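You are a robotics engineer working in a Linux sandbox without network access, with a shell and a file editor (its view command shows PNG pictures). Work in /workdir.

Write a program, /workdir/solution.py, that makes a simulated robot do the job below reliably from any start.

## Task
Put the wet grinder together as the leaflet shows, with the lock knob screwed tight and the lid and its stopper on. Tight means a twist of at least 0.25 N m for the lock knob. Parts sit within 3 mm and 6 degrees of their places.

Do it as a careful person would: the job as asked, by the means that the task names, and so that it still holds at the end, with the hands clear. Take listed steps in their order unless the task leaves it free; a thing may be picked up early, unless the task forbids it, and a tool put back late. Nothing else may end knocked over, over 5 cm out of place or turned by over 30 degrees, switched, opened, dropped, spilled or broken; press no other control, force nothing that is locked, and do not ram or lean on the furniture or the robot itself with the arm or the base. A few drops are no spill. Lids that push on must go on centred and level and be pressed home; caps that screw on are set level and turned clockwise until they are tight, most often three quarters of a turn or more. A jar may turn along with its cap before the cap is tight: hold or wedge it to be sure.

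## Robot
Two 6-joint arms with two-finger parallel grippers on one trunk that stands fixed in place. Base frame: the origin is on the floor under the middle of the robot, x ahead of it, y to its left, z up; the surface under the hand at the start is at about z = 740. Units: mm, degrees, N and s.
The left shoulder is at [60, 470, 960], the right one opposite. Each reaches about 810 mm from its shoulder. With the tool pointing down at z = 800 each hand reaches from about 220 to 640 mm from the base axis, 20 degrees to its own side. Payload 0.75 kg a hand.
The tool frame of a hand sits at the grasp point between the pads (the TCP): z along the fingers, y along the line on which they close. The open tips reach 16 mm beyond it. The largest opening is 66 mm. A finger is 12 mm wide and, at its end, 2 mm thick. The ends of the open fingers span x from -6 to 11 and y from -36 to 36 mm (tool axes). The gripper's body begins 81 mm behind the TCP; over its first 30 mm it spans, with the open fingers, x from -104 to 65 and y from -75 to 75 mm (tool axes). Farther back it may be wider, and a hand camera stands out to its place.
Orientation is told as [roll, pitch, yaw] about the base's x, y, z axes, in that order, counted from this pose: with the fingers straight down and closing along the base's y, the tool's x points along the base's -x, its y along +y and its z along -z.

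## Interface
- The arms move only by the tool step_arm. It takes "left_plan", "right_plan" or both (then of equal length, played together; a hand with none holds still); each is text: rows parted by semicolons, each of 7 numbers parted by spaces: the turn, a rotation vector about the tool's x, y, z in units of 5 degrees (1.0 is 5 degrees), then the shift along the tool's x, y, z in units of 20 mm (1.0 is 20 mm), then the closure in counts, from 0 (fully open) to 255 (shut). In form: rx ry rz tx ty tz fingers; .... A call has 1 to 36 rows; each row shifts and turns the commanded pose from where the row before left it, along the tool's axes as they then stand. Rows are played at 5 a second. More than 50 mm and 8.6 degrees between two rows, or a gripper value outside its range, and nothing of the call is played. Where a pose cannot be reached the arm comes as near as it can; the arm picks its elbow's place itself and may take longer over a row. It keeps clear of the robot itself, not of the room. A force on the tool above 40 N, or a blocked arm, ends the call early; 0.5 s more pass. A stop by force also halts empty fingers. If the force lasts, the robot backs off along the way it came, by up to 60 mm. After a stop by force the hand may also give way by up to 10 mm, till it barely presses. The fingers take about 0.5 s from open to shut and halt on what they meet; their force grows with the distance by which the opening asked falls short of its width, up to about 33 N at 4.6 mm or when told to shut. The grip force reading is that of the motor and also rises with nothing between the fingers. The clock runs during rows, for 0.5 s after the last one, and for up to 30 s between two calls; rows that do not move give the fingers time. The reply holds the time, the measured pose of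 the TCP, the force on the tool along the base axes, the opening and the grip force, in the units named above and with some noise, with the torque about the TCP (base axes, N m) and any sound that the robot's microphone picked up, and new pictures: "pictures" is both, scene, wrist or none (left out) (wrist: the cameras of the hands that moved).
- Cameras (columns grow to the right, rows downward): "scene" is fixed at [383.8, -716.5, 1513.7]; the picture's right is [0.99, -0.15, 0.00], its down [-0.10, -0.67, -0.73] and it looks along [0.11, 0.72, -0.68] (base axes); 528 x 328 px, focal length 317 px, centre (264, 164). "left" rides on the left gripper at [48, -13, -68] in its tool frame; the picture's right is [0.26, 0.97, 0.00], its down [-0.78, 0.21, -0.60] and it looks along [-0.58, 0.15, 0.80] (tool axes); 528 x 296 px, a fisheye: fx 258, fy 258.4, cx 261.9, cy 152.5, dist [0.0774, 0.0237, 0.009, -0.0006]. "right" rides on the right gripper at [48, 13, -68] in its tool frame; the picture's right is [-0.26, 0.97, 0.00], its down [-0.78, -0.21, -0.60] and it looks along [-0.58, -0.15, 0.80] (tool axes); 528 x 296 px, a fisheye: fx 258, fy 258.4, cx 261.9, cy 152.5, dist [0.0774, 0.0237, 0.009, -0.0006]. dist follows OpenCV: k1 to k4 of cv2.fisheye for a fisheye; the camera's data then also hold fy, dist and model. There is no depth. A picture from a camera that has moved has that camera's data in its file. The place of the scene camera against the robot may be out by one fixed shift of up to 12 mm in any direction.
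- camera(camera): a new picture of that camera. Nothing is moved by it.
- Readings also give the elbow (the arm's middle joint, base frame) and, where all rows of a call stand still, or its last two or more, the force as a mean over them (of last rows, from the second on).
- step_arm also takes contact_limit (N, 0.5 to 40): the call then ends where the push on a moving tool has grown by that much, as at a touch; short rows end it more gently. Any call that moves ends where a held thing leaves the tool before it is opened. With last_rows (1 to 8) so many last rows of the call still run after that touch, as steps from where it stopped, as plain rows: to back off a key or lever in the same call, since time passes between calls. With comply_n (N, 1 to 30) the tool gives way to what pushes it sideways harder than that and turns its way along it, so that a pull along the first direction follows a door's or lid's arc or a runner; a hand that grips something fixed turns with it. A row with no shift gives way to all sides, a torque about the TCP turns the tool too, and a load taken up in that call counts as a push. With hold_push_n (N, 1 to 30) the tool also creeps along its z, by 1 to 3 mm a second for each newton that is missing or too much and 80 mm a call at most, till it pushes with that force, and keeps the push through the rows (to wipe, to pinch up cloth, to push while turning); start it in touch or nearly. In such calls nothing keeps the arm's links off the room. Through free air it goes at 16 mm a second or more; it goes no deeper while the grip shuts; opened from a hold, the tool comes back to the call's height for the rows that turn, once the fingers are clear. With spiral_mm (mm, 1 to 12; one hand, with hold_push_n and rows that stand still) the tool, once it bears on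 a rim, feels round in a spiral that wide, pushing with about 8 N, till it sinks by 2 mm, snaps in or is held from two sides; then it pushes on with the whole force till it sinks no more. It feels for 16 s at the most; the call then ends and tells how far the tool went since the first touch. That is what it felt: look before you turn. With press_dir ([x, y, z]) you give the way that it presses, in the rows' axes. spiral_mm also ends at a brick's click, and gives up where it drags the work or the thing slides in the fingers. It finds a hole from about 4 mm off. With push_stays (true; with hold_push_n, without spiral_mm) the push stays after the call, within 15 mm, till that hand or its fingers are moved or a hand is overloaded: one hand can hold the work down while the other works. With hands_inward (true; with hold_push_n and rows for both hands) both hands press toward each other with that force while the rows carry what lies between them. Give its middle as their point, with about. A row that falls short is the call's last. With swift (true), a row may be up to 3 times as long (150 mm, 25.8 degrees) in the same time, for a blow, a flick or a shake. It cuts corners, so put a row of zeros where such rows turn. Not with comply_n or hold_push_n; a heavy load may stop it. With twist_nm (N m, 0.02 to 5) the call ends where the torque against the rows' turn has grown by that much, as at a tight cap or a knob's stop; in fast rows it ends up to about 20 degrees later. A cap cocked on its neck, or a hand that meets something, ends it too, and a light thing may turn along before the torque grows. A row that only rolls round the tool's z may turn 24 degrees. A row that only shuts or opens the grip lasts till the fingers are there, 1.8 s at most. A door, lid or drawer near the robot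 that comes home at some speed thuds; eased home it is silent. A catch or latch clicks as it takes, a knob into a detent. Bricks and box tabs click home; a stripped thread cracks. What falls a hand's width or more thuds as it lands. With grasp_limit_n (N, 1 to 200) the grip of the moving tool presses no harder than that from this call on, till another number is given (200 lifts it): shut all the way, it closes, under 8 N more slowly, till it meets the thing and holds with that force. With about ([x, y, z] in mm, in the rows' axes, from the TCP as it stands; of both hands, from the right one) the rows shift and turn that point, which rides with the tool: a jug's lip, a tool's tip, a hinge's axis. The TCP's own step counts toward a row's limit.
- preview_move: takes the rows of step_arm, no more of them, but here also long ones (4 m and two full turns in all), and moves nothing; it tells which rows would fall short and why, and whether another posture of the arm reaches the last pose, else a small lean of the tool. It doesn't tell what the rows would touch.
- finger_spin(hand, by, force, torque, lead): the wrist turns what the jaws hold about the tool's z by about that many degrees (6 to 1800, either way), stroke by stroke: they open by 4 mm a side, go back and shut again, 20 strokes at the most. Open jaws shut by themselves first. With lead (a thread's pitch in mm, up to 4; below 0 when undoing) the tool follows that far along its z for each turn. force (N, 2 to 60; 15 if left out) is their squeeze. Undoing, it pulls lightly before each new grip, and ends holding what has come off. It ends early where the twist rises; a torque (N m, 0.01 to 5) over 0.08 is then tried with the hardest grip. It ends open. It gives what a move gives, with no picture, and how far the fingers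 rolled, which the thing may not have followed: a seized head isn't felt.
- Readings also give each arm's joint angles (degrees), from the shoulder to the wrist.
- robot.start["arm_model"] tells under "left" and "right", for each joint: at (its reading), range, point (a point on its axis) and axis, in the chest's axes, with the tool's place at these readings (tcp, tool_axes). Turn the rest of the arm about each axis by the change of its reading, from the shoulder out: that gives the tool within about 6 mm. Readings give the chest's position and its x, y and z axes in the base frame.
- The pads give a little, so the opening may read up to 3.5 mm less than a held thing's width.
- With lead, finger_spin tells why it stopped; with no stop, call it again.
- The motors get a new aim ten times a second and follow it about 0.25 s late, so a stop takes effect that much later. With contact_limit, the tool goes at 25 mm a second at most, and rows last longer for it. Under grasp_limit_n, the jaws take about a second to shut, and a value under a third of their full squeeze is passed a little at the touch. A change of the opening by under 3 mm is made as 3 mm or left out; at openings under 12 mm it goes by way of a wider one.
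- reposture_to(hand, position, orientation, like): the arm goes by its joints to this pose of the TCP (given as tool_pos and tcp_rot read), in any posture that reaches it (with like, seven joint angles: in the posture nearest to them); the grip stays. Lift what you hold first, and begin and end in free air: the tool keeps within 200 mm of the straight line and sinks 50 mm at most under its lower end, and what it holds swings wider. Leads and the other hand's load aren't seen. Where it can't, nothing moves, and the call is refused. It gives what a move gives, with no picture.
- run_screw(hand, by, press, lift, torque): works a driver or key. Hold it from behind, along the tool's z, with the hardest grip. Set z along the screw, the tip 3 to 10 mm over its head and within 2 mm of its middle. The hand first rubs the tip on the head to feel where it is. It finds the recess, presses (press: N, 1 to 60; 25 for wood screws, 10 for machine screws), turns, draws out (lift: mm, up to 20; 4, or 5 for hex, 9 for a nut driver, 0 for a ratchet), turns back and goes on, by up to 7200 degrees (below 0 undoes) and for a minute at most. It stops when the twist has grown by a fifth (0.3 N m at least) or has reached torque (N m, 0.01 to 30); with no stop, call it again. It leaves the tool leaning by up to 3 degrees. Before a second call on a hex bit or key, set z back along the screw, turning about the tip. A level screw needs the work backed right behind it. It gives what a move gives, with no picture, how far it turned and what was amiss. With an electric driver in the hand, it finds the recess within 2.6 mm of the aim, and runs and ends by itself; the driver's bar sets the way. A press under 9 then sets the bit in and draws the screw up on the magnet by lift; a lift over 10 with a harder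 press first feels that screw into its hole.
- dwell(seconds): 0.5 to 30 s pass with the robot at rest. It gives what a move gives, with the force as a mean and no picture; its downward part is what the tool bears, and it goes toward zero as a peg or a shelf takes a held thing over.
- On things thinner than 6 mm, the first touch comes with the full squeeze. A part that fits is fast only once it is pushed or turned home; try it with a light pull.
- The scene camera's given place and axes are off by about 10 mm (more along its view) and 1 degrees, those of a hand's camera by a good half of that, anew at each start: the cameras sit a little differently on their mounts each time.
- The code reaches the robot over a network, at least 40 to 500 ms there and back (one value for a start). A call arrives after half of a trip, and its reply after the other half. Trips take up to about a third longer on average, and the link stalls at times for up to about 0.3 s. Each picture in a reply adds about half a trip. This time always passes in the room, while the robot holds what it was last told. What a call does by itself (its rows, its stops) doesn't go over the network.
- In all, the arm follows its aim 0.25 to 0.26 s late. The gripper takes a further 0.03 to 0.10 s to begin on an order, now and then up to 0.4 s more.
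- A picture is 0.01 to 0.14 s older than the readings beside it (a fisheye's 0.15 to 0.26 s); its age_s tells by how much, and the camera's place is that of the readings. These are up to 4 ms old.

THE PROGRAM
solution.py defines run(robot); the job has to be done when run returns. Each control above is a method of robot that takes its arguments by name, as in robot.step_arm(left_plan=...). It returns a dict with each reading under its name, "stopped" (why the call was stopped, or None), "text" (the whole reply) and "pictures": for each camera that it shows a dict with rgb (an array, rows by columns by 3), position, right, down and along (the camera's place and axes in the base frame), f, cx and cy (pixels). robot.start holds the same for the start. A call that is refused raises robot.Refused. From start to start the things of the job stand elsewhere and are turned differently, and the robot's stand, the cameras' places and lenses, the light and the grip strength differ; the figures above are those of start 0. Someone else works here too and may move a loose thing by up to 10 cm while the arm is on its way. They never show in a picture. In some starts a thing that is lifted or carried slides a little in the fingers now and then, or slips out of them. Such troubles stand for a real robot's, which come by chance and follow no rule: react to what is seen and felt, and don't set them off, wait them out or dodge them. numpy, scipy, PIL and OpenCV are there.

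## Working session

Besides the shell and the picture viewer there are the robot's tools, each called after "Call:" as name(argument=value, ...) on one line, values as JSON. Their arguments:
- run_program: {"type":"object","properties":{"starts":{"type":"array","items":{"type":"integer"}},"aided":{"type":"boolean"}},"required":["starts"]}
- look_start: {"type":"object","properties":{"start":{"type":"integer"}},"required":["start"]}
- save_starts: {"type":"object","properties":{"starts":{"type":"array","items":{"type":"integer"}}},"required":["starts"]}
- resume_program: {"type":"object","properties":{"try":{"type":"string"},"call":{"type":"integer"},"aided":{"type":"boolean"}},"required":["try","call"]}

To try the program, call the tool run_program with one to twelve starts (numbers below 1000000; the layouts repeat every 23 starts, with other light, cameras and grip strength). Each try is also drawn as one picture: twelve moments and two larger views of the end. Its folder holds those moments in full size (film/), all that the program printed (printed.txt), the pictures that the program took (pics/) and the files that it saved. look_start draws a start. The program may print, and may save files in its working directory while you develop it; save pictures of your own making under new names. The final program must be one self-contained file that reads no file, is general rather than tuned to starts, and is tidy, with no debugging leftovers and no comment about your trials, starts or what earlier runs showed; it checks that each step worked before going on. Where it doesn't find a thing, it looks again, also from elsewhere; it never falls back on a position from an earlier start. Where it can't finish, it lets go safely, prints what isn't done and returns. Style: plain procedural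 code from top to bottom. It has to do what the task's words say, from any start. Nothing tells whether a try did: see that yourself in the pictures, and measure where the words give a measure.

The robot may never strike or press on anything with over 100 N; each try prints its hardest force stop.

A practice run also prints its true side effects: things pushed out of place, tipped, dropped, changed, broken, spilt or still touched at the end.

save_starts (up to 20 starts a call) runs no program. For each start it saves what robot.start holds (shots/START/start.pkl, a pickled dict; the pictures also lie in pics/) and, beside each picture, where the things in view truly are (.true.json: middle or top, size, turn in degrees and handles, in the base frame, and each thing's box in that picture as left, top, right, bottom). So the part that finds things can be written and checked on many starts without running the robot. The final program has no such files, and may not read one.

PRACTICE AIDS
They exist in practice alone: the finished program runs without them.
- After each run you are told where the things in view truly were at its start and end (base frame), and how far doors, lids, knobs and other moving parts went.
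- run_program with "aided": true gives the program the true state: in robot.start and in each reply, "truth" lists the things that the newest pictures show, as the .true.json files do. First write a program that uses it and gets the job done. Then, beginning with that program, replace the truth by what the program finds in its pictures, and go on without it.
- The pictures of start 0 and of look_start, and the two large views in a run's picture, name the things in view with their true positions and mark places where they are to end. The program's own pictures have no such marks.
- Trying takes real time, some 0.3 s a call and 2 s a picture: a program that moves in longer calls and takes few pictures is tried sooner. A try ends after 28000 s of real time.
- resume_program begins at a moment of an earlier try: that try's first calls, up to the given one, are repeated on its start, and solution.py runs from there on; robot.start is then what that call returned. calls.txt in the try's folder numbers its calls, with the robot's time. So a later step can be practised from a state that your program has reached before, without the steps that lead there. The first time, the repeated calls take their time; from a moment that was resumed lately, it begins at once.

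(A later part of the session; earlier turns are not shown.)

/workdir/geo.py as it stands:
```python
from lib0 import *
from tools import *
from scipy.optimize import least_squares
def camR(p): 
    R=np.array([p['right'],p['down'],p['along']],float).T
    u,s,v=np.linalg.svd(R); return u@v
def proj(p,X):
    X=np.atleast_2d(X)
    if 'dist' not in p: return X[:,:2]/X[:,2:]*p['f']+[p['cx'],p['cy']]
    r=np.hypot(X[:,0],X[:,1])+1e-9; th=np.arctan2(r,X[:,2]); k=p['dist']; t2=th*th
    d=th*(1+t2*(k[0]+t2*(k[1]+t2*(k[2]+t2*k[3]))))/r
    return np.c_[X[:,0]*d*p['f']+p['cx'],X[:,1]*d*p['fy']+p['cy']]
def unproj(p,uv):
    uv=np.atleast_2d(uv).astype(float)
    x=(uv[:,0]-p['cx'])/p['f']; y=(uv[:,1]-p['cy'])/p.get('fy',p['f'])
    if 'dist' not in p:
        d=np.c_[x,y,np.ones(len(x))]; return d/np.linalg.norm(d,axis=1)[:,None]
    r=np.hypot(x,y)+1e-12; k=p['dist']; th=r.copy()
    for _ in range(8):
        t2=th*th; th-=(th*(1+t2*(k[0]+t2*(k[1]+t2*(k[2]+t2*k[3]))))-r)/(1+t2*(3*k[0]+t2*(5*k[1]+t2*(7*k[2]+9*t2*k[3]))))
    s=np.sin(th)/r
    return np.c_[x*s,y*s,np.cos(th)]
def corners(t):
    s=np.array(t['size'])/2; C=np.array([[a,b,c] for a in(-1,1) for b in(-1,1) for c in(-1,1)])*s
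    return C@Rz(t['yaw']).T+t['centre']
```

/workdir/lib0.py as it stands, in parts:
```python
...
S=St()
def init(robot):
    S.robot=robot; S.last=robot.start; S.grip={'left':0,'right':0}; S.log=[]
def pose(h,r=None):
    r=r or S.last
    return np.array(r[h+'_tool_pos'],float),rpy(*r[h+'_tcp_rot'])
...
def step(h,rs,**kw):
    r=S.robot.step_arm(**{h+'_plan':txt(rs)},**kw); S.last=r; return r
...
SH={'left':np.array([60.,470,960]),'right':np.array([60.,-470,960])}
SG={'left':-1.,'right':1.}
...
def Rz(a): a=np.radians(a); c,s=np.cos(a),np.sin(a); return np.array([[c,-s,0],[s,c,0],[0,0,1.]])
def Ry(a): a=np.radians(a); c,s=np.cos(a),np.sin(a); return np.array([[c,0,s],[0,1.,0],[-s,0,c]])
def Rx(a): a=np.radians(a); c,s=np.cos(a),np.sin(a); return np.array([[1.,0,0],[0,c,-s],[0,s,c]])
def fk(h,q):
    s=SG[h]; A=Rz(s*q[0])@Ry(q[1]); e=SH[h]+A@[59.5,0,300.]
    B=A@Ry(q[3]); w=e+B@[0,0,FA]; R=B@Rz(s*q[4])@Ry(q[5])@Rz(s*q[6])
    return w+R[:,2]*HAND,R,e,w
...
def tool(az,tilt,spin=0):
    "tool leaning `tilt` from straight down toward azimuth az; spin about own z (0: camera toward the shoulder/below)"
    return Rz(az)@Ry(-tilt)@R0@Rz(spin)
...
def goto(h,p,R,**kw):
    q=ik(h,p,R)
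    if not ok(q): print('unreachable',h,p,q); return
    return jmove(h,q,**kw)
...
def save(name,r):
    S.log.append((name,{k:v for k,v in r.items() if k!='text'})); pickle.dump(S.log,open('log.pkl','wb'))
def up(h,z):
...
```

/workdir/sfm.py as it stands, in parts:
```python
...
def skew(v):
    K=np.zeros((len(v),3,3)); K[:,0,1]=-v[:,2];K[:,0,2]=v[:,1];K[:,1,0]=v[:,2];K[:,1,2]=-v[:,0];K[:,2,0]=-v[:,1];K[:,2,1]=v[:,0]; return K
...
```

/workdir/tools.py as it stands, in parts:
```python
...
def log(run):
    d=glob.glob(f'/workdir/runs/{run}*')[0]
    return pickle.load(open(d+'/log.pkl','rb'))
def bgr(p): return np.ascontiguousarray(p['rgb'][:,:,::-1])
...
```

View /workdir/tmp/a.png

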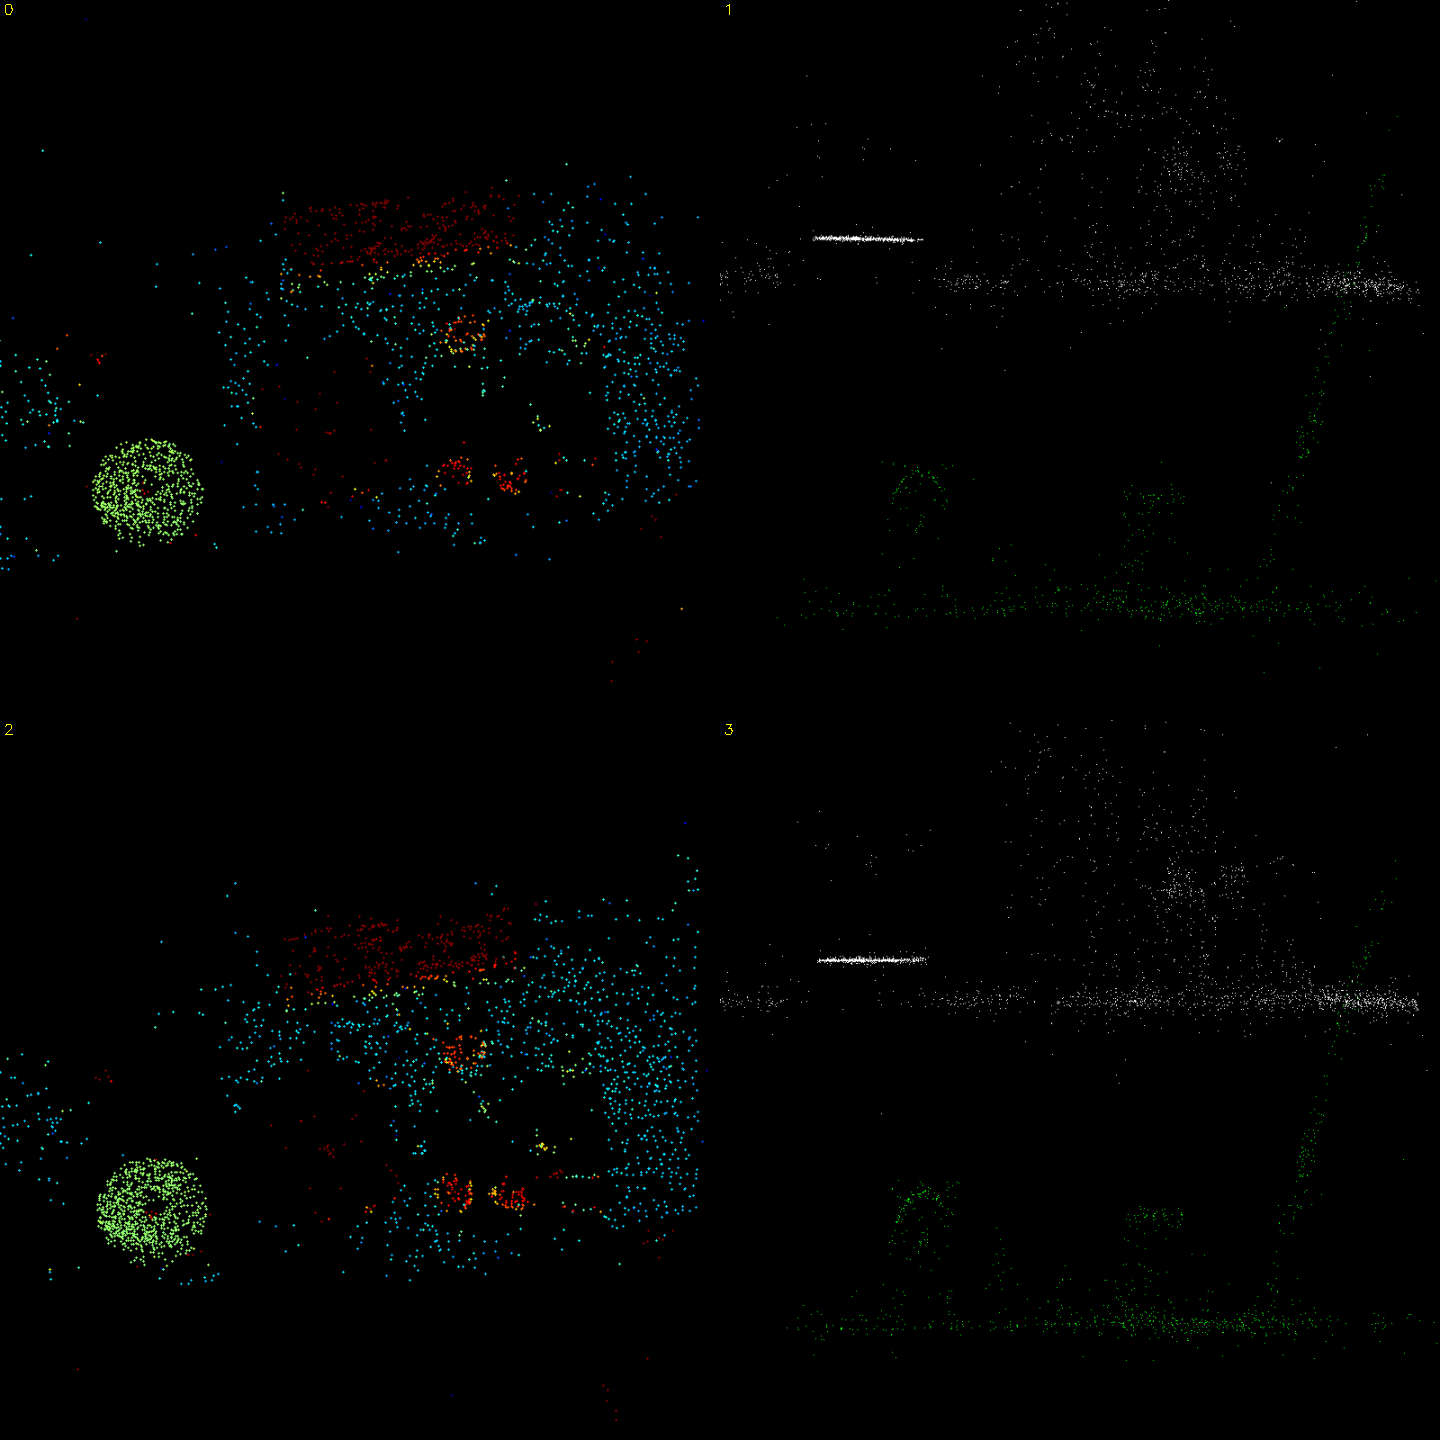

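```bash
cd /workdir; cat > /tmp/k.py <<'EOF'
import sys; sys.path.insert(0,'/workdir')
from sfm import *
np.set_printoptions(precision=2)
def jac(h,q):
    s=SG[h]; A0=Rz(s*q[0]); A=A0@Ry(q[1]); e=SH[h]+A@[59.5,0,300.]
    B=A@Ry(q[3]); w=e+B@[0,0,FA]; C=B@Rz(s*q[4]); R=C@Ry(q[5])@Rz(s*q[6])
    return np.array([[0,0,1],A[:,1],A[:,1],B[:,2],C[:,1],R[:,2]]),np.array([SH[h],SH[h],e,w,w,w]),R,e,w
def design(v,mode):
    h=v['h'];q=v['q']; ax,pt,R,e,w=jac(h,q); c=v['c0']
    J=np.c_[np.cross(ax,c-pt)*np.pi/180,ax].T
    g=np.array([0,0,-1.]); hand=w+R[:,2]*100
    tau=np.array([0,ax[1]@np.cross(.8*(e-pt[1])*.5+.9*((e+w)/2-pt[1])+.9*(hand-pt[1]),g),ax[2]@np.cross(.9*((e+w)/2-e)+.9*(hand-e),g),ax[3]@np.cross(.9*(hand-w),g),ax[4]@np.cross(.9*(hand-w),g),ax[5]@np.cross(R[:,0]*20,g)])/100
    cols=[J[:,k] for k in range(6)]; names=[f'off{k}' for k in range(6)]
    if 'g' in mode: cols+=[J[:,k]*tau[k] for k in range(1,6)]; names+=[f'sag{k}' for k in range(1,6)]
    if 's' in mode: cols+=[J[:,k]*np.tanh(tau[k]*20) for k in range(1,6)]; names+=[f'sgn{k}' for k in range(1,6)]
    qq=np.radians(q[[0,1,3,4,5,6]])
    if 'q' in mode: cols+=[J[:,k]*qq[k] for k in range(6)]; names+=[f'gain{k}' for k in range(6)]
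    if 'h' in mode: cols+=[J[:,k]*f(qq[k]) for k in range(6) for f in(np.sin,np.cos)]; names+=[f'{f}{k}' for k in range(6) for f in 'sc']
    for k in range(3): cols.append(np.r_[R[:,k],0,0,0]); names.append(f'cam{k}')
    for k in range(3): cols.append(np.r_[0,0,0,R[:,k]]); names.append(f'camr{k}')
    E=np.eye(3)
    for k in range(3): cols.append(np.r_[E[k],0,0,0]); names.append(f'b{k}')
    for k in range(3): cols.append(np.r_[np.cross(E[k],c-SH[h])*np.pi/180,E[k]]); names.append(f'br{k}')
    cols.append(np.r_[(c-[400,0,1000])/100,0,0,0]); names.append('scale')
    return np.array(cols).T,names
if __name__=='__main__':
  for name in ('007_start0','007_start23'):
    V,T,X=pickle.load(open(f'tmp/sfm_{name}.pkl','rb'))
    for h in('right','left'):
        W=[v for v in V if v['h']==h and v['n']>40]
        y=np.array([np.r_[v['c']-v['c0'],np.degrees(Rot.from_matrix(v['R']@v['R0'].T).as_rotvec())] for v in W])
        for mode in('','g','gs','gq','gh','gsh'):
            A=np.array([design(v,mode)[0] for v in W]); nm=design(W[0],mode)[1]; wt=np.array([1,1,1,4,4,4.])
            A2=(A*wt[:,None]).reshape(-1,len(nm)); x=np.linalg.solve(A2.T@A2+.02*np.eye(len(nm)),A2.T@(y*wt).ravel())
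            r=y-A@x
            print(name,h,mode,len(W),'res',np.sqrt((r**2).mean(0)))
            if mode in('g','gsh'): print('    ',' '.join(f'{a}={b:.2f}' for a,b in zip(nm,x)))
EOF
cp /tmp/k.py errfit.py; python3 errfit.py
```

```text
007_start0 right  44 res [0.84 0.96 1.18 0.1  0.13 0.11]
007_start0 right g 44 res [0.86 0.92 1.18 0.1  0.11 0.11]
     off0=0.35 off1=-0.50 off2=-0.15 off3=-1.54 off4=0.12 off5=-0.81 sag1=0.01 sag2=-0.02 sag3=-0.31 sag4=0.03 sag5=0.30 cam0=-2.90 cam1=-1.38 cam2=-2.53 camr0=-0.94 camr1=0.26 camr2=3.08 b0=1.43 b1=-1.44 b2=-3.30 br0=-0.11 br1=0.04 br2=0.35 scale=-0.38
007_start0 right gs 44 res [0.86 0.91 1.17 0.11 0.11 0.1 ]
007_start0 right gq 44 res [0.84 0.9  1.18 0.09 0.12 0.1 ]
007_start0 right gh 44 res [0.84 0.88 1.12 0.1  0.13 0.1 ]
007_start0 right gsh 44 res [0.84 0.87 1.11 0.11 0.12 0.09]
     off0=0.38 off1=-0.35 off2=-0.35 off3=-1.56 off4=0.16 off5=-0.51 sag1=-0.03 sag2=0.05 sag3=-0.26 sag4=-0.04 sag5=-1.17 sgn1=-0.34 sgn2=-0.35 sgn3=-0.05 sgn4=0.03 sgn5=0.21 s0=0.23 c0=-0.16 s1=0.44 c1=0.34 s2=0.23 c2=-0.25 s3=-0.08 c3=0.00 s4=0.07 c4=0.04 s5=0.00 c5=0.03 cam0=-2.64 cam1=-1.48 cam2=-2.10 camr0=-0.94 camr1=0.23 camr2=2.78 b0=1.67 b1=-2.43 b2=-2.99 br0=-0.10 br1=0.06 br2=0.38 scale=-0.70
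007_start0 left  47 res [0.82 0.79 1.3  0.12 0.14 0.08]
007_start0 left g 47 res [0.82 0.76 1.27 0.1  0.16 0.08]
     off0=0.05 off1=-0.28 off2=-0.56 off3=0.82 off4=2.05 off5=1.36 sag1=0.01 sag2=-0.02 sag3=-0.16 sag4=-0.08 sag5=0.25 cam0=-2.81 cam1=-0.87 cam2=3.15 camr0=0.60 camr1=0.26 camr2=-0.26 b0=-0.13 b1=0.63 b2=-1.85 br0=0.24 br1=0.06 br2=0.05 scale=-0.14
007_start0 left gs 47 res [0.82 0.76 1.27 0.1  0.16 0.08]
007_start0 left gq 47 res [0.81 0.73 1.24 0.1  0.14 0.08]
007_start0 left gh 47 res [0.81 0.75 1.22 0.1  0.13 0.08]
007_start0 left gsh 47 res [0.81 0.75 1.22 0.1  0.13 0.08]
     off0=0.08 off1=-0.79 off2=-0.59 off3=0.99 off4=1.96 off5=1.47 sag1=0.10 sag2=0.04 sag3=0.11 sag4=-0.03 sag5=0.95 sgn1=0.55 sgn2=-0.59 sgn3=0.04 sgn4=-0.00 sgn5=-0.07 s0=-0.09 c0=-0.06 s1=-0.25 c1=-0.30 s2=-0.01 c2=-0.48 s3=-0.31 c3=-0.19 s4=0.22 c4=-0.10 s5=0.05 c5=-0.04 cam0=-2.64 cam1=-1.01 cam2=3.96 camr0=0.61 camr1=0.24 camr2=-0.37 b0=-1.05 b1=2.84 b2=-0.91 br0=0.24 br1=0.02 br2=0.08 scale=-0.60
007_start23 right  45 res [0.61 0.7  0.84 0.08 0.11 0.07]
007_start23 right g 45 res [0.57 0.69 0.83 0.08 0.1  0.07]
     off0=0.67 off1=-0.09 off2=-0.01 off3=-1.53 off4=0.14 off5=0.06 sag1=-0.01 sag2=-0.06 sag3=-0.02 sag4=0.16 sag5=-0.04 cam0=4.79 cam1=3.03 cam2=-4.14 camr0=0.01 camr1=-0.61 camr2=2.24 b0=8.34 b1=-8.09 b2=-2.21 br0=-0.10 br1=-0.02 br2=0.67 scale=-0.90
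007_start23 right gs 45 res [0.56 0.7  0.82 0.08 0.1  0.07]
007_start23 right gq 45 res [0.55 0.7  0.83 0.08 0.1  0.07]
007_start23 right gh 45 res [0.55 0.69 0.81 0.08 0.1  0.08]
007_start23 right gsh 45 res [0.55 0.69 0.81 0.08 0.1  0.08]
     off0=0.77 off1=-0.17 off2=0.09 off3=-1.53 off4=0.10 off5=0.13 sag1=0.05 sag2=-0.11 sag3=-0.02 sag4=0.03 sag5=-0.45 sgn1=-0.17 sgn2=0.09 sgn3=-0.01 sgn4=0.09 sgn5=0.06 s0=-0.01 c0=-0.21 s1=-0.37 c1=-0.10 s2=-0.02 c2=-0.04 s3=-0.02 c3=-0.03 s4=0.04 c4=0.04 s5=0.03 c5=-0.00 cam0=4.83 cam1=3.00 cam2=-4.17 camr0=0.00 camr1=-0.62 camr2=2.19 b0=8.39 b1=-8.27 b2=-2.32 br0=-0.09 br1=-0.02 br2=0.77 scale=-0.96
007_start23 left  48 res [1.12 0.94 0.79 0.1  0.14 0.1 ]
007_start23 left g 48 res [1.1  0.94 0.76 0.1  0.13 0.11]
     off0=0.25 off1=-0.33 off2=-0.37 off3=0.77 off4=2.01 off5=2.04 sag1=-0.01 sag2=-0.04 sag3=-0.07 sag4=0.15 sag5=-0.19 cam0=-0.27 cam1=1.81 cam2=-1.78 camr0=0.26 camr1=0.44 camr2=-0.25 b0=0.22 b1=-3.55 b2=-3.30 br0=-0.11 br1=0.37 br2=0.25 scale=-0.98
007_start23 left gs 48 res [1.09 0.93 0.76 0.11 0.13 0.11]
007_start23 left gq 48 res [1.07 0.89 0.8  0.1  0.13 0.11]
007_start23 left gh 48 res [1.01 0.85 0.79 0.1  0.12 0.1 ]
007_start23 left gsh 48 res [1.01 0.84 0.79 0.1  0.12 0.1 ]
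     off0=0.37 off1=0.26 off2=-1.31 off3=0.82 off4=2.08 off5=1.84 sag1=-0.54 sag2=0.47 sag3=-0.13 sag4=0.04 sag5=1.03 sgn1=1.68 sgn2=-1.31 sgn3=0.00 sgn4=0.00 sgn5=-0.15 s0=-0.19 c0=-0.20 s1=3.71 c1=0.70 s2=0.04 c2=-0.25 s3=0.04 c3=-0.08 s4=0.01 c4=-0.13 s5=0.04 c5=-0.00 cam0=-0.08 cam1=2.02 cam2=-0.87 camr0=0.27 camr1=0.43 camr2=-0.01 b0=-0.21 b1=-2.40 b2=-2.03 br0=-0.11 br1=0.38 br2=0.37 scale=-1.26
```

```bash
cd /workdir; cat > kba.py <<'EOF'
from sfm import *
np.set_printoptions(precision=2)
def axes(h,q):
    s=SG[h]; A=Rz(s*q[0])@Ry(q[1]); e=SH[h]+A@[59.5,0,300.]
    B=A@Ry(q[3]); w=e+B@[0,0,FA]; C=B@Rz(s*q[4]); R=C@Ry(q[5])@Rz(s*q[6])
    return np.array([[0,0,s],A[:,1],A[:,1],s*B[:,2],C[:,1],s*R[:,2]]),np.array([SH[h],SH[h],e,w,w,w])
IX=[0,1,3,4,5,6]
def campose(v,x,extra=None):
    h=v['h']; q=v['q'].copy(); p0,Ra=fk(h,q)[:2]; q[IX]+=x[:6]
    if len(x)>12: q[IX]+=extra(v,x[12:])
    p1,Rb=fk(h,q)[:2]; D=Rb@Ra.T
    return p1+D@(v['c0']-p0)+Rb@x[6:9],Rb@Rot.from_rotvec(np.radians(x[9:12])).as_matrix()@Ra.T@v['R0']
def kba(V,T,X,npar=12,extra=None,it=12,sig=None,sc=.7,x0=None):
    ci=np.array([a for t in T for a,_ in t]); pi=np.array([k for k,t in enumerate(T) for _ in t]); ob=np.array([V[a]['r'][b] for t in T for a,b in t])
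    e1=np.cross(ob,[0,1,0]); e1/=np.linalg.norm(e1,axis=1)[:,None]; Bs=np.stack([e1,np.cross(ob,e1)],1)*258
    N=len(ci); x=np.zeros((2,npar)) if x0 is None else x0.copy(); hi=np.array([v['h']=='right' for v in V]).astype(int)
    pw=np.tile(1/np.r_[[3]*6,[10]*3,[1]*3,[1]*(npar-12)]**2.,2)*.1
    for k in range(it):
        P=[campose(v,x[a],extra) for v,a in zip(V,hi)]; C=np.array([p[0] for p in P]); R=np.array([p[1] for p in P])
        G=np.zeros((len(V),6,2*npar))
        for i,v in enumerate(V):
            for j in range(npar):
                y=x[hi[i]].copy(); y[j]+=1e-3; c,r=campose(v,y,extra); M=R[i].T@r
                G[i,:,hi[i]*npar+j]=np.r_[c-C[i],M[2,1],M[0,2],M[1,0]]*1e3
        Y=np.einsum('nji,nj->ni',R[ci],X[pi]-C[ci]); d=np.linalg.norm(Y,axis=1); u=Y/d[:,None]
        res=np.einsum('nij,nj->ni',Bs,u); e=np.linalg.norm(res,axis=1)
        s=max(sc,20*0.4**k); w=1/np.sqrt(1+(e/s)**2)
        Jy=Bs@(np.eye(3)-u[:,:,None]*u[:,None,:])/d[:,None,None]*w[:,None,None]
        Jx=Jy@R[ci].transpose(0,2,1); Jc=np.concatenate([-Jx,Jy@skew(Y)],2)@G[ci]; r=res*w[:,None]
        Hp=np.zeros((len(X),3,3)); np.add.at(Hp,pi,Jx.transpose(0,2,1)@Jx); Hi=np.linalg.inv(Hp+np.eye(3)*1e-5)
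        W=np.zeros((len(X),2*npar,3)); np.add.at(W,pi,Jc.transpose(0,2,1)@Jx)
        gx=np.zeros((len(X),3)); np.add.at(gx,pi,np.einsum('nij,ni->nj',Jx,r))
        A=Jc.reshape(-1,2*npar); H=A.T@A-np.einsum('nij,nkj->ik',W@Hi,W)+np.diag(pw); g=A.T@r.ravel()-np.einsum('nij,nj->i',W@Hi,gx)+pw*x.ravel()
        dx=-np.linalg.solve(H,g); X=X-np.einsum('nij,nj->ni',Hi,gx+np.einsum('nij,i->nj',W,dx)); x+=dx.reshape(2,-1)
    print('median',np.median(e).round(4),'cost',np.log1p((e/sc)**2).mean().round(4)); 
    return x,X,np.sqrt(np.diag(np.linalg.inv(H))).reshape(2,-1)*.4
def tau(v):
    h=v['h'];q=v['q']; ax,pt=axes(h,q); p,R,e,w=fk(h,q); g=np.array([0,0,-1.]); hand=w+R[:,2]*100
    return np.array([0,ax[1]@np.cross(.8*(e-pt[1])*.5+.9*((e+w)/2-pt[1])+.9*(hand-pt[1]),g),ax[2]@np.cross(.9*((e+w)/2-e)+.9*(hand-e),g),ax[3]@np.cross(.9*(hand-w),g),ax[4]@np.cross(.9*(hand-w),g),ax[5]@np.cross(-R[:,0]*20,g)])/100
def ftau(v):
    ax,pt=axes(v['h'],v['q']); p=v['tool'][0]
    return np.einsum('ij,ij->i',ax,np.cross(p-pt,v['F']))/1000
if __name__=='__main__':
  for s in (0,1,2,23):
    d=pickle.load(open(f'shots/{s}/start.pkl','rb'))
    for h in('left','right'):
        p,R=pose(h,d); c=d['pictures'][h]; print(s,h,R.T@(c['position']-p),(R.T@camR(c)).T.ravel(),c['f'],c['fy'],c['cx'],c['cy'],c['dist'],fk(h,d[h+'_joint angles'])[0]-p)
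  for name in ('007_start0','007_start23'):
    V,T,X=pickle.load(open(f'tmp/sfm_{name}.pkl','rb'))
    x,X2,sd=kba(V,T,X); print(x); print(sd)
    k=(np.abs(X2[:,2]-740)<6)&(X2[:,0]<1000)&(np.abs(X2[:,1])<600); A=np.c_[np.ones(k.sum()),(X2[k,:2]-[500,0])/100]; print('table',least_squares(lambda a:A@a-X2[k,2],[740,0,0],loss='cauchy').x)
    pickle.dump((x,X2),open(f'tmp/kba_{name}.pkl','wb'))
    print('sag');print(kba(V,T,X,18,lambda v,y:y*tau(v))[0])
    print('fric');print(kba(V,T,X,18,lambda v,y:y*ftau(v))[0])
EOF
time python3 kba.py
```

```text
0 left [ 47.93 -12.03 -68.02] [ 0.26  0.97 -0.   -0.78  0.21 -0.6  -0.58  0.15  0.8 ] 258.0 258.4 261.9 152.5 [ 0.08  0.02  0.01 -0.  ] [-0.25  0.17  0.18]
0 right [ 47.46  14.4  -66.69] [-0.25  0.97 -0.   -0.78 -0.2  -0.6  -0.58 -0.15  0.8 ] 258.0 258.4 261.9 152.5 [ 0.08  0.02  0.01 -0.  ] [-0.4   0.08 -0.54]
1 left [ 47.21 -12.83 -68.21] [ 0.26  0.97  0.   -0.78  0.21 -0.6  -0.58  0.15  0.8 ] 258.0 258.4 261.9 152.5 [ 0.08  0.02  0.01 -0.  ] [-0.11 -0.08  0.38]
1 right [ 47.28  11.19 -67.23] [-0.26  0.97  0.   -0.78 -0.21 -0.6  -0.58 -0.15  0.8 ] 258.0 258.4 261.9 152.5 [ 0.08  0.02  0.01 -0.  ] [-0.06 -0.18 -0.52]
2 left [ 46.93 -12.23 -67.93] [ 0.26  0.97 -0.   -0.78  0.21 -0.6  -0.58  0.15  0.8 ] 258.0 258.4 261.9 152.5 [ 0.08  0.02  0.01 -0.  ] [0.24 0.3  0.05]
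2 right [ 46.13  12.46 -67.35] [-0.25  0.97 -0.   -0.78 -0.2  -0.6  -0.58 -0.15  0.8 ] 258.0 258.4 261.9 152.5 [ 0.08  0.02  0.01 -0.  ] [-0.11 -0.35  0.1 ]
23 left [ 47.53 -12.1  -67.96] [ 0.26  0.97  0.   -0.77  0.21 -0.6  -0.58  0.15  0.8 ] 258.0 258.4 261.9 152.5 [ 0.08  0.02  0.01 -0.  ] [ 0.06 -0.16  0.27]
23 right [ 47.45  14.09 -67.26] [-0.26  0.97 -0.   -0.77 -0.21 -0.6  -0.58 -0.15  0.8 ] 258.0 258.4 261.9 152.5 [ 0.08  0.02  0.01 -0.  ] [-0.22 -0.08  0.18]
median 0.2469 cost 0.3872
[[ 0.02 -0.18 -0.46 -0.75  1.96 -1.56 -3.37 -1.    3.62  0.65  0.28 -0.53]
 [ 0.61 -0.4  -0.08 -1.51  0.12  4.86 -2.13 -6.12 -0.95 -0.9   0.27 -2.82]]
[[0.01 0.02 0.01 0.   0.01 1.03 0.25 0.79 0.06 0.01 0.01 1.03]
 [0.01 0.02 0.01 0.   0.   1.05 0.14 0.84 0.08 0.01 0.01 1.06]]
table [743.08   0.48   0.28]
sag
median 0.2398 cost 0.3814
[[ 0.01 -0.28 -0.4  -0.74  1.96 -1.8  -3.33 -1.2   4.    0.65  0.27 -0.76 -0.   -0.   -0.01  0.08  0.03  0.34]
 [ 0.64 -0.4   0.02 -1.52  0.14  2.24 -2.74 -3.84 -1.72 -0.88  0.28 -0.19 -0.    0.   -0.03 -0.14 -0.07 -0.13]]
fric
median 0.2463 cost 0.3849
[[ 0.01 -0.19 -0.46 -0.75  1.96 -2.18 -3.54 -1.46  3.62  0.66  0.28 -1.15 -0.02  0.02 -0.01  0.03  0.02 -0.39]
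 [ 0.61 -0.41 -0.08 -1.51  0.12  4.51 -2.16 -5.84 -0.95 -0.9   0.27 -2.47  0.    0.    0.    0.01 -0.01 -0.31]]
median 0.2619 cost 0.3871
[[ 0.07 -0.27 -0.39 -0.75  1.98  0.77 -0.29  3.95 -1.26  0.26  0.47  2.46]
 [ 0.7  -0.47 -0.01 -1.51  0.13  2.23  5.22  1.29 -3.29  0.02 -0.64  0.02]]
[[0.01 0.02 0.01 0.   0.01 1.01 0.16 0.83 0.05 0.01 0.01 1.01]
 [0.01 0.01 0.01 0.   0.   1.02 0.25 0.94 0.07 0.01 0.01 1.02]]
table [743.6    0.39   0.24]
sag
median 0.254 cost 0.3813
[[ 0.03 -0.24 -0.46 -0.73  1.96  0.23 -0.2   3.52 -0.48  0.26  0.44  1.94  0.   -0.01  0.02  0.12  0.05  0.45]
 [ 0.69 -0.3  -0.02 -1.51  0.15  0.62  4.73  2.81 -3.69  0.04 -0.62  1.63 -0.   -0.01 -0.02 -0.07 -0.05  0.08]]
fric
median 0.2597 cost 0.385
[[ 0.07 -0.27 -0.4  -0.75  1.98  0.58 -0.34  3.78 -1.23  0.26  0.47  2.26 -0.02  0.01 -0.01  0.03  0.01 -2.63]
 [ 0.7  -0.49  0.01 -1.51  0.13  2.38  5.23  1.16 -3.27  0.02 -0.64 -0.12 -0.01 -0.    0.    0.02  0.01  1.21]]
real	0m20.903s
user	0m29.068s
sys	0m0.226s
```

```bash
cd /workdir; cat > /tmp/k.py <<'EOF'
import sys; sys.path.insert(0,'/workdir')
import kba as K
from kba import *
def E(y): return Rot.from_rotvec(np.radians(y)).as_matrix()
def fkx(h,q,y):
    s=SG[h]; A0=E([y[0],y[1],0])@Rz(s*q[0]); sh=SH[h]+y[2:5]+A0@[y[5],y[6],0]; A=A0@Rx(y[7])@Ry(q[1]); e=sh+A@[59.5,0,300.+y[8]]
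    B=A@E([y[9],0,y[10]])@Ry(q[3]); w=e+B@[y[11],0,FA+y[12]]; C=B@Rz(s*q[4])@Rx(y[13]); w=w+C@[y[14],y[15],0]; D=C@Ry(q[5])@Rx(y[16]);w=w+D@[y[17],0,0]; R=D@Rz(s*q[6])
    return w+R[:,2]*HAND,R
def campose(v,x,extra=None):
    h=v['h']; q=v['q'].copy(); p0,Ra=fk(h,q)[:2]; q[IX]+=x[:6]
    q[IX]+=x[30:36]*tau(v)*.1 if len(x)>30 else 0
    if len(x)>36:
        qq=np.radians(v['q'][IX]); q[IX]+=x[36:42]*np.sin(qq)+x[42:48]*np.cos(qq)
    p1,Rb=fkx(h,q,x[12:30]); D=Rb@Ra.T
    return p1+D@(v['c0']-p0)+Rb@x[6:9],Rb@Rot.from_rotvec(np.radians(x[9:12])).as_matrix()@Ra.T@v['R0']
K.campose=campose
for name in ('007_start0','007_start23'):
    V,T,X=pickle.load(open(f'tmp/sfm_{name}.pkl','rb'))
    for n in (30,48):
        x,X2,sd=K.kba(V,T,X,n,it=8); print(x[:,:12]);print(x[:,12:30]); print(sd[0,12:30]); print(x[:,30:]);print(sd[0,30:])
        k=(np.abs(X2[:,2]-740)<6)&(X2[:,0]<1000)&(np.abs(X2[:,1])<600); A=np.c_[np.ones(k.sum()),(X2[k,:2]-[500,0])/100]; print('table',least_squares(lambda a:A@a-X2[k,2],[740,0,0],loss='cauchy').x)
    X,e,pi=ba(V,T,X,it=10,sc=.7); print(np.log1p((e/.7)**2).mean())
EOF
time python3 /tmp/k.py
```

```text
median 0.2376 cost 0.3769
[[-0.03 -0.45 -0.44 -0.79  2.   -2.12 -3.16 -1.66  4.24  0.62  0.23 -1.1 ]
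 [ 0.58 -0.18 -0.13 -1.55  0.13  2.21 -2.65 -4.   -0.95 -0.9   0.29 -0.17]]
[[ 0.3   0.08  0.01  0.29 -0.03  0.18  0.1   0.02  0.43 -0.04  0.    1.16  0.02 -0.01 -0.56  0.08  0.06  0.18]
 [ 0.13 -0.06 -0.01 -0.29  0.03 -0.35  0.46  0.02  0.24 -0.02  0.04 -0.25  0.35  0.02  0.13  0.05 -0.02 -0.45]]
[0.12 0.26 1.17 1.06 1.21 0.21 0.13 0.02 0.45 0.01 0.01 0.22 0.44 0.01 0.15 0.13 0.01 0.15]
[]
[]
table [742.11   0.67   0.27]
median 0.2329 cost 0.3728
[[-0.1  -0.26 -0.72 -0.8   2.09 -2.38 -3.07 -1.92  3.82  0.61  0.21 -1.37]
 [ 0.52 -0.3   0.02 -1.56  0.1   2.16 -2.61 -3.94 -1.68 -0.9   0.3  -0.12]]
[[ 0.28  0.08  0.    0.4  -0.02 -0.15  0.16  0.06  0.   -0.05 -0.01  1.31  0.01  0.04 -0.52  0.4   0.04 -0.05]
 [ 0.03  0.   -0.01 -0.4   0.02  0.62  0.38  0.04  0.44 -0.02  0.05  0.02  0.11  0.03 -0.2   0.19 -0.02  0.13]]
[0.12 0.27 1.17 1.07 1.21 0.43 0.15 0.02 0.49 0.01 0.01 0.41 0.52 0.01 0.28 0.15 0.02 0.21]
[[-0.   -0.13  0.29 -1.52 -0.56  2.55  0.08  0.15 -0.03 -0.04  0.04 -0.02  0.03 -0.05 -0.12  0.07 -0.05 -0.03]
 [-0.   -0.4  -0.19 -0.98 -0.2  -1.45  0.07  0.38  0.01 -0.    0.08 -0.   -0.03  0.12 -0.06 -0.    0.02 -0.  ]]
[1.26 0.38 0.35 0.48 0.2  0.74 0.02 0.25 0.03 0.04 0.04 0.01 0.03 0.08 0.04 0.02 0.03 0.01]
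table [742.32   0.55   0.18]
median err 0.2004839990666314 inl 0.9707744002500586 12797
0.3436714550815877
median 0.2461 cost 0.3753
[[-0.05 -0.58 -0.3  -0.8   2.01  0.77  0.14  3.89 -0.68  0.23  0.4   2.47]
 [ 0.79 -0.35 -0.01 -1.53  0.14  1.54  5.03  1.81 -3.35  0.02 -0.62  0.73]]
[[ 0.06  0.29  0.    0.72 -0.    0.27 -0.29 -0.04  0.21 -0.03 -0.04  0.13 -0.34  0.01 -0.46  0.13  0.05 -0.1 ]
 [-0.12 -0.13 -0.01 -0.72 -0.01 -0.19  0.17  0.04 -0.13 -0.03  0.03 -0.91  0.29 -0.01  0.22  0.1  -0.   -0.52]]
[0.12 0.24 1.16 1.06 1.21 0.2  0.12 0.01 0.44 0.01 0.01 0.21 0.43 0.01 0.15 0.12 0.01 0.15]
[]
[]
table [743.74   0.3    0.11]
median 0.237 cost 0.3699
[[-0.22  0.44 -1.11 -0.81  2.06 -0.26  0.01  3.04 -1.07  0.23  0.4   1.42]
 [ 0.8  -0.38  0.15 -1.54  0.05  1.45  5.08  2.01 -4.3   0.03 -0.62  0.8 ]]
[[-0.04  0.28  0.    0.9   0.01  0.72 -0.46 -0.02 -0.65 -0.04 -0.06  0.92 -0.62  0.07 -0.31  0.72  0.03 -0.09]
 [-0.24 -0.16 -0.   -0.9  -0.02  1.38  0.21  0.03  0.08 -0.02  0.03 -1.45  0.47  0.    0.95  0.1  -0.01 -0.27]]
[0.12 0.24 1.16 1.07 1.21 0.45 0.15 0.02 0.48 0.01 0.01 0.41 0.52 0.01 0.28 0.15 0.02 0.2 ]
[[ 0.   -2.08  1.69 -1.36 -0.04  4.14  0.04  1.45 -0.02 -0.06  0.06 -0.02  0.02  0.17 -0.11  0.06 -0.09 -0.05]
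 [-0.    0.09 -0.34 -0.45 -0.35 -0.72 -0.05 -0.04 -0.04 -0.02  0.11  0.01  0.04  0.04 -0.03 -0.01 -0.    0.  ]]
[1.26 0.39 0.37 0.48 0.19 0.69 0.02 0.26 0.03 0.04 0.03 0.01 0.03 0.08 0.04 0.02 0.03 0.01]
table [743.38   0.29  -0.01]
median err 0.21064239359660913 inl 0.974517862788492 15815
0.34542092945949177
real	0m29.869s
user	0m32.904s
sys	0m0.456s
```

```bash
cd /workdir; cat > /tmp/k.py <<'EOF'
import sys; sys.path.insert(0,'/workdir')
from kba import *
for name in ('007_start0','007_start23'):
    V,T,X=pickle.load(open(f'tmp/sfm_{name}.pkl','rb'))
    for sf,k1 in ((.99,0),(.995,0),(1,0),(1.005,0),(1.01,0),(1,.01),(1,-.01)):
        p=dict(f=258*sf,fy=258.4*sf,cx=261.9,cy=152.5,dist=[.0774+k1,.0237,.009,-.0006])
        for v in V: v['r']=unproj(p,v['uv'])
        print(sf,k1,end=' '); x,X2,sd=kba(V,T,X,it=7)
        k=(np.abs(X2[:,2]-742)<8)&(X2[:,0]<1000)&(np.abs(X2[:,1])<600); A=np.c_[np.ones(k.sum()),(X2[k,:2]-[500,0])/100]; print('    table',least_squares(lambda a:A@a-X2[k,2],[740,0,0],loss='cauchy').x,end=' ')
        k=(np.abs(X2[:,2]-768)<8)&(np.hypot(X2[:,0]-390,X2[:,1]-421)<90); A=np.c_[np.ones(k.sum()),(X2[k,:2]-[390,421])/100]; print('drum',least_squares(lambda a:A@a-X2[k,2],[740,0,0],loss='cauchy').x,x[0,:5],x[1,:5])
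EOF
time python3 /tmp/k.py
```

```text
0.99 0 median 0.2893 cost 0.4493
    table [743.83   0.63   0.26] drum [767.62   0.47  -0.11] [ 0.02 -0.11 -0.51 -0.73  1.97] [ 0.65 -0.45 -0.03 -1.51  0.11]
0.995 0 median 0.2671 cost 0.4106
    table [743.76   0.7    0.3 ] drum [767.77   0.68  -0.13] [ 0.02 -0.16 -0.48 -0.74  1.96] [ 0.63 -0.44 -0.05 -1.51  0.12]
1 0 median 0.2515 cost 0.3899
    table [743.6    0.72   0.34] drum [767.82   0.87  -0.17] [ 0.01 -0.18 -0.46 -0.75  1.96] [ 0.61 -0.4  -0.08 -1.51  0.12]
1.005 0 median 0.2614 cost 0.3936
    table [743.38   0.67   0.41] drum [767.79   1.02  -0.21] [ 0.01 -0.19 -0.45 -0.76  1.95] [ 0.59 -0.35 -0.11 -1.51  0.12]
1.01 0 median 0.2841 cost 0.4169
    table [743.25   0.58   0.46] drum [767.75   1.15  -0.23] [ 0.   -0.19 -0.45 -0.77  1.94] [ 0.57 -0.3  -0.14 -1.51  0.13]
1 0.01 median 0.2815 cost 0.416
    table [743.56   0.61   0.42] drum [767.9    0.73  -0.08] [ 0.01 -0.18 -0.45 -0.74  1.96] [ 0.6  -0.34 -0.11 -1.51  0.12]
1 -0.01 median 0.2783 cost 0.4249
    table [743.58   0.82   0.35] drum [767.73   1.03  -0.31] [ 0.02 -0.19 -0.47 -0.75  1.95] [ 0.62 -0.46 -0.04 -1.51  0.12]
0.99 0 median 0.2996 cost 0.442
    table [744.39   0.69   0.21] drum [767.66   0.82  -0.07] [ 0.06 -0.16 -0.46 -0.73  1.99] [ 0.74 -0.5   0.03 -1.51  0.12]
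0.995 0 median 0.2788 cost 0.406
    table [744.53   0.77   0.29] drum [767.83   1.09  -0.11] [ 0.07 -0.22 -0.42 -0.74  1.99] [ 0.72 -0.49  0.01 -1.51  0.12]
1 0 median 0.2662 cost 0.3895
    table [744.65   0.84   0.38] drum [767.96   1.36  -0.18] [ 0.07 -0.27 -0.39 -0.75  1.98] [ 0.7  -0.47 -0.01 -1.51  0.13]
1.005 0 median 0.2742 cost 0.3972
    table [744.64   0.84   0.42] drum [768.04   1.63  -0.24] [ 0.06 -0.31 -0.37 -0.75  1.97] [ 0.68 -0.43 -0.04 -1.51  0.14]
1.01 0 median 0.2966 cost 0.4237
    table [744.63   0.83   0.48] drum [768.08   1.87  -0.27] [ 0.05 -0.34 -0.35 -0.76  1.96] [ 0.66 -0.4  -0.07 -1.51  0.14]
1 0.01 median 0.2955 cost 0.4192
    table [744.71   0.73   0.39] drum [768.08   1.31  -0.06] [ 0.05 -0.28 -0.38 -0.74  1.99] [ 0.69 -0.42 -0.05 -1.51  0.13]
1 -0.01 median 0.2955 cost 0.4303
    table [744.27   0.96   0.27] drum [767.83   1.61  -0.33] [ 0.08 -0.25 -0.41 -0.75  1.97] [ 0.71 -0.52  0.03 -1.51  0.13]
real	0m12.912s
user	0m22.972s
sys	0m0.160s
```

```bash
cd /workdir; python3 - <<'EOF'
s=open('kba.py').read()
s=s.replace("sc=.7,x0=None):","sc=.7,x0=None,zp=None):")
s=s.replace("Hi=np.linalg.inv(Hp+np.eye(3)*1e-5)","\n        if zp is not None: zw=np.where(zp>0,4./(1+((X[:,2]-zp)/1.)**2*(k>3)),0); Hp[:,2,2]+=zw\n        Hi=np.linalg.inv(Hp+np.eye(3)*1e-5)")
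s=s.replace("        A=Jc.reshape(-1,2*npar)","        if zp is not None: gx[:,2]+=zw*(X[:,2]-zp)\n        A=Jc.reshape(-1,2*npar)")
open('kba.py','w').write(s)
EOF
cat > /tmp/k.py <<'EOF'
import sys; sys.path.insert(0,'/workdir')
import kba as K
from kba import *
cp0=K.campose
def E(y): return Rot.from_rotvec(np.radians(y)).as_matrix()
def cp1(v,x,extra=None):
    c,R=cp0(v,x[:12]) if len(x)==18 else cp0(v,np.r_[x[:12],x[18:]],extra)
    D=E(x[15:18]); s=SH[v['h']]
    return s+D@(c-s)+x[12:15]*5,D@R
for name in ('007_start0','007_start23'):
    V,T,X=pickle.load(open(f'tmp/sfm_{name}.pkl','rb')); L=log(name)
    x,X=pickle.load(open(f'tmp/kba_{name}.pkl','rb'))
    col=np.array([np.median([cv2.blur(L[V[a]['k']][1]['pictures'][V[a]['h']]['rgb'],(5,5))[int(V[a]['uv'][b][1]),int(V[a]['uv'][b][0])] for a,b in t[:2]],0) for t in T])
    wood=(col[:,0]>col[:,1]*1.2)&(col[:,1]>col[:,2]*1.2)&(np.abs(X[:,2]-743)<10)&(X[:,0]<1000)&(np.abs(X[:,1])<620)
    drum=(np.abs(X[:,2]-768)<4)&(np.hypot(X[:,0]-390,X[:,1]-421)<90)
    zp=wood*740.; print(wood.sum())
    def rep(X2):
        A=np.c_[np.ones(drum.sum()),(X2[drum,:2]-[390,421])/100]; print('drum',least_squares(lambda a:A@a-X2[drum,2],[740,0,0],loss='cauchy').x, cv2.minEnclosingCircle(X2[drum,:2].astype(np.float32)))
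    K.campose=cp0
    print('plain'); x,X2,sd=kba(V,T,X,it=9,zp=zp); print(x); rep(X2)
    print('sag'); x,X2,sd=kba(V,T,X,18,lambda v,y:y*tau(v),it=9,zp=zp); print(x); print(sd[0]); rep(X2)
    K.campose=cp1
    print('base'); x,X2,sd=kba(V,T,X,18,it=9,zp=zp); print(x); rep(X2)
    print('base+sag'); x,X2,sd=kba(V,T,X,24,lambda v,y:y*tau(v),it=9,zp=zp); print(x); rep(X2)
EOF
time python3 /tmp/k.py
```

```text
657
plain
median 0.2692 cost 0.4341
[[ 0.03  0.1  -0.54 -0.76  1.92 -1.14 -3.6  -0.6   3.62  0.67  0.34 -0.13]
 [ 0.57 -0.15 -0.11 -1.52  0.08  1.2  -2.94 -3.07 -0.74 -0.89  0.3   0.87]]
drum [766.63   0.53  -0.08] ((390.1139221191406, 421.0166320800781), 89.79812622070312)
sag
median 0.2551 cost 0.4185
[[-0.    0.02 -0.57 -0.74  1.89 -1.95 -3.48 -1.13  5.16  0.68  0.29 -0.92 -0.   -0.01  0.03  0.28  0.14  0.49]
 [ 0.6  -0.05 -0.13 -1.51  0.08  1.97 -2.84 -3.72 -0.59 -0.89  0.31  0.09 -0.   -0.   -0.01  0.06  0.03  0.12]]
[0.01 0.03 0.03 0.   0.01 1.03 0.25 0.79 0.09 0.01 0.01 1.03 1.26 0.   0.01 0.01 0.01 0.06]
drum [765.06   0.61  -0.07] ((390.1412048339844, 421.10968017578125), 89.87553405761719)
base
median 0.2464 cost 0.4065
[[-0.   -0.43 -0.41 -0.74  1.97 -1.54 -3.07 -1.09  3.74  0.63  0.24 -0.5   0.08  0.03 -0.08 -0.01  0.67  0.01]
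 [ 0.62 -0.21 -0.11 -1.52  0.1   2.26 -2.76 -3.93 -0.89 -0.89  0.29 -0.2  -0.   -0.04  0.25 -0.14  0.29  0.07]]
drum [764.42   0.04  -0.26] ((388.526123046875, 421.2174377441406), 89.80438995361328)
base+sag
median 0.2442 cost 0.4056
[[-0.   -0.42 -0.35 -0.74  2.   -1.4  -3.07 -1.    3.43  0.63  0.24 -0.36  0.08  0.03 -0.14 -0.    0.68  0.   -0.   -0.   -0.02 -0.03 -0.04  0.25]
 [ 0.63 -0.27 -0.04 -1.52  0.11  2.14 -2.81 -3.8  -1.11 -0.88  0.3  -0.08 -0.   -0.04  0.17 -0.14  0.3   0.07 -0.    0.   -0.01 -0.03 -0.01  0.01]]
drum [764.43   0.03  -0.23] ((388.4802551269531, 421.2083435058594), 89.82516479492188)
899
plain
median 0.2869 cost 0.4431
[[ 0.06  0.12 -0.5  -0.76  1.95  1.45 -0.57  4.58 -1.37  0.27  0.53  3.12]
 [ 0.67 -0.12 -0.07 -1.51  0.08 -3.02  3.38  6.2  -3.08  0.07 -0.57  5.3 ]]
drum [766.52   0.93  -0.09] ((390.133056640625, 421.1971435546875), 89.94783782958984)
sag
median 0.2674 cost 0.4186
[[ 0.01  0.04 -0.59 -0.73  1.9   0.32 -0.34  3.74  0.59  0.29  0.47  2.02  0.   -0.01  0.05  0.32  0.15  0.63]
 [ 0.68  0.08 -0.15 -1.5   0.1  -0.28  4.38  3.62 -2.7   0.04 -0.59  2.55 -0.   -0.01 -0.01  0.13  0.06  0.23]]
[0.01 0.03 0.03 0.   0.01 1.01 0.17 0.83 0.09 0.01 0.01 1.01 1.26 0.   0.01 0.01 0.01 0.06]
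drum [764.45   1.02   0.03] ((390.1366271972656, 421.3065490722656), 89.94005584716797)
base
median 0.2605 cost 0.4072
[[ 0.06 -0.56 -0.32 -0.73  1.99  0.35 -0.06  3.5  -1.09  0.24  0.42  2.05  0.11  0.12 -0.03  0.06  0.79 -0.01]
 [ 0.74 -0.34 -0.04 -1.51  0.12  0.33  4.53  3.13 -3.27  0.04 -0.61  1.94  0.01 -0.16  0.13 -0.18  0.39  0.08]]
drum [764.18   0.32  -0.16] ((388.235107421875, 421.6407470703125), 89.9171142578125)
base+sag
median 0.2572 cost 0.4052
[[ 0.05 -0.41 -0.41 -0.74  2.    0.44  0.04  3.61 -1.07  0.24  0.42  2.16  0.1   0.18  0.03  0.06  0.77 -0.02 -0.   -0.01  0.   -0.02 -0.02  0.31]
 [ 0.73 -0.21 -0.04 -1.51  0.14  0.04  4.53  3.36 -3.47  0.04 -0.61  2.22  0.01 -0.22  0.11 -0.19  0.36  0.08 -0.   -0.01 -0.02 -0.02 -0.02  0.1 ]]
drum [764.22   0.28  -0.05] ((388.6181945800781, 421.96142578125), 89.99395751953125)
real	0m28.579s
user	0m36.181s
sys	0m0.588s
```

```bash
cd /workdir; python3 - <<'EOF'
s=open('lib0.py').read()
s=s.replace("; pickle.dump(S.log,open('log.pkl','wb'))","; f=open('log.pkl','ab'); pickle.dump(S.log[-1],f); f.close()")
open('lib0.py','w').write(s)
s=open('tools.py').read()
s=s.replace("    return pickle.load(open(d+'/log.pkl','rb'))","""    f=open(d+'/log.pkl','rb'); L=[]
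    while True:
        try: x=pickle.load(f)
        except EOFError: return L
        if isinstance(x,list): return x
        L.append(x)""")
open('tools.py','w').write(s)
EOF
cat > /tmp/main.py <<'EOF'
def shot(name,h,c):
    r=step(h,[[0]*6+[S.grip[h]]]); r=dict(r); r['pictures']=S.robot.camera(camera=c)['pictures']; save(name,r)
def run(robot):
    init(robot)
    goto('right',[400,-600,1000],tool(-20,0))
    goto('left',[285,80,1110],tool(-60,58))
    shot('bg','left','left')
    for g in (0,255):
        S.grip['right']=g
        ss=list(range(-165,180,30))
        for s in (ss if g==0 else ss[::-1]):
            goto('right',[420,-155,1010],tool(41,0,s),show=False); shot('g%d'%g,'right','left')
    for g in (0,255):
        S.grip['right']=g
        ss=list(range(-165,180,45))
        for s in (ss if g==0 else ss[::-1]):
            goto('right',[400,-110,1040],tool(90,50,s),show=False); shot('g%d'%g,'right','left')
EOF
cat lib0.py /tmp/main.py > solution.py
```

```text
(no output)
```

Call:
run_program(starts=[0], aided=true)

```text
start 0: the program ran to its end; ended at 169 s after 127 calls; force stops 0; side effects: none; picture: runs/008_start0/film.png
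truly, at the start (base frame, mm): grinder base middle [500.0, 86.0, 875.0], turned -76.0 degrees; grinder drum middle [390.0, 421.0, 795.0], turned 86.0 degrees; roller holder middle [680.0, -166.0, 771.0], turned 92.0 degrees; stone roller middle [419.0, -137.0, 782.0], turned -90.0 degrees; batter wiper middle [390.0, -368.0, 785.0], turned -90.0 degrees; stone roller middle [419.0, -242.0, 782.0], turned -90.0 degrees; batter wiper middle [450.0, -368.0, 785.0], turned -90.0 degrees; pressure plate middle [576.0, -198.0, 756.0], turned 180.0 degrees; buffer ring middle [736.0, -302.0, 746.0], turned -155.0 degrees; grinder lid middle [645.0, 496.0, 792.0], turned 73.0 degrees; lid stopper middle [508.0, -305.0, 763.0], turned 90.0 degrees; lock knob middle [643.0, -360.0, 752.0], turned 77.0 degrees; draining board middle [490.0, -260.0, 751.0], turned -90.0 degrees
truly, at the end (base frame, mm): grinder base middle [500.0, 86.0, 875.0], turned -76.0 degrees; grinder drum middle [390.0, 421.0, 795.0], turned 86.0 degrees; roller holder middle [680.0, -166.0, 771.0], turned 92.0 degrees; stone roller middle [419.0, -137.0, 782.0], turned -90.0 degrees; batter wiper middle [390.0, -368.0, 785.0], turned -90.0 degrees; stone roller middle [419.0, -242.0, 782.0], turned -90.0 degrees; batter wiper middle [450.0, -368.0, 785.0], turned -90.0 degrees; pressure plate middle [576.0, -198.0, 756.0], turned 180.0 degrees; buffer ring middle [736.0, -302.0, 746.0], turned -155.0 degrees; grinder lid middle [645.0, 496.0, 792.0], turned 73.0 degrees; lid stopper middle [508.0, -305.0, 763.0], turned 90.0 degrees; lock knob middle [643.0, -360.0, 752.0], turned 77.0 degrees; draining board middle [490.0, -260.0, 751.0], turned -90.0 degrees
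right jmove [-20.9   2.    0.   99.2   0.   78.8  -0.9] got [-21.5   3.5   0.   98.9   1.3  79.   -1.6] [ 1.8  0.5 -8.4] F [7.4, -2.3, 1.2] None
left jmove [ 60.  -14.    0.  113.5  -0.1  22.5   0.1] got [ 60.  -13.6   0.  113.4  -1.3  23.1   1.5] [ 2.1  0.6 -3.6] F [2.8, -6.4, 1.8] None
```

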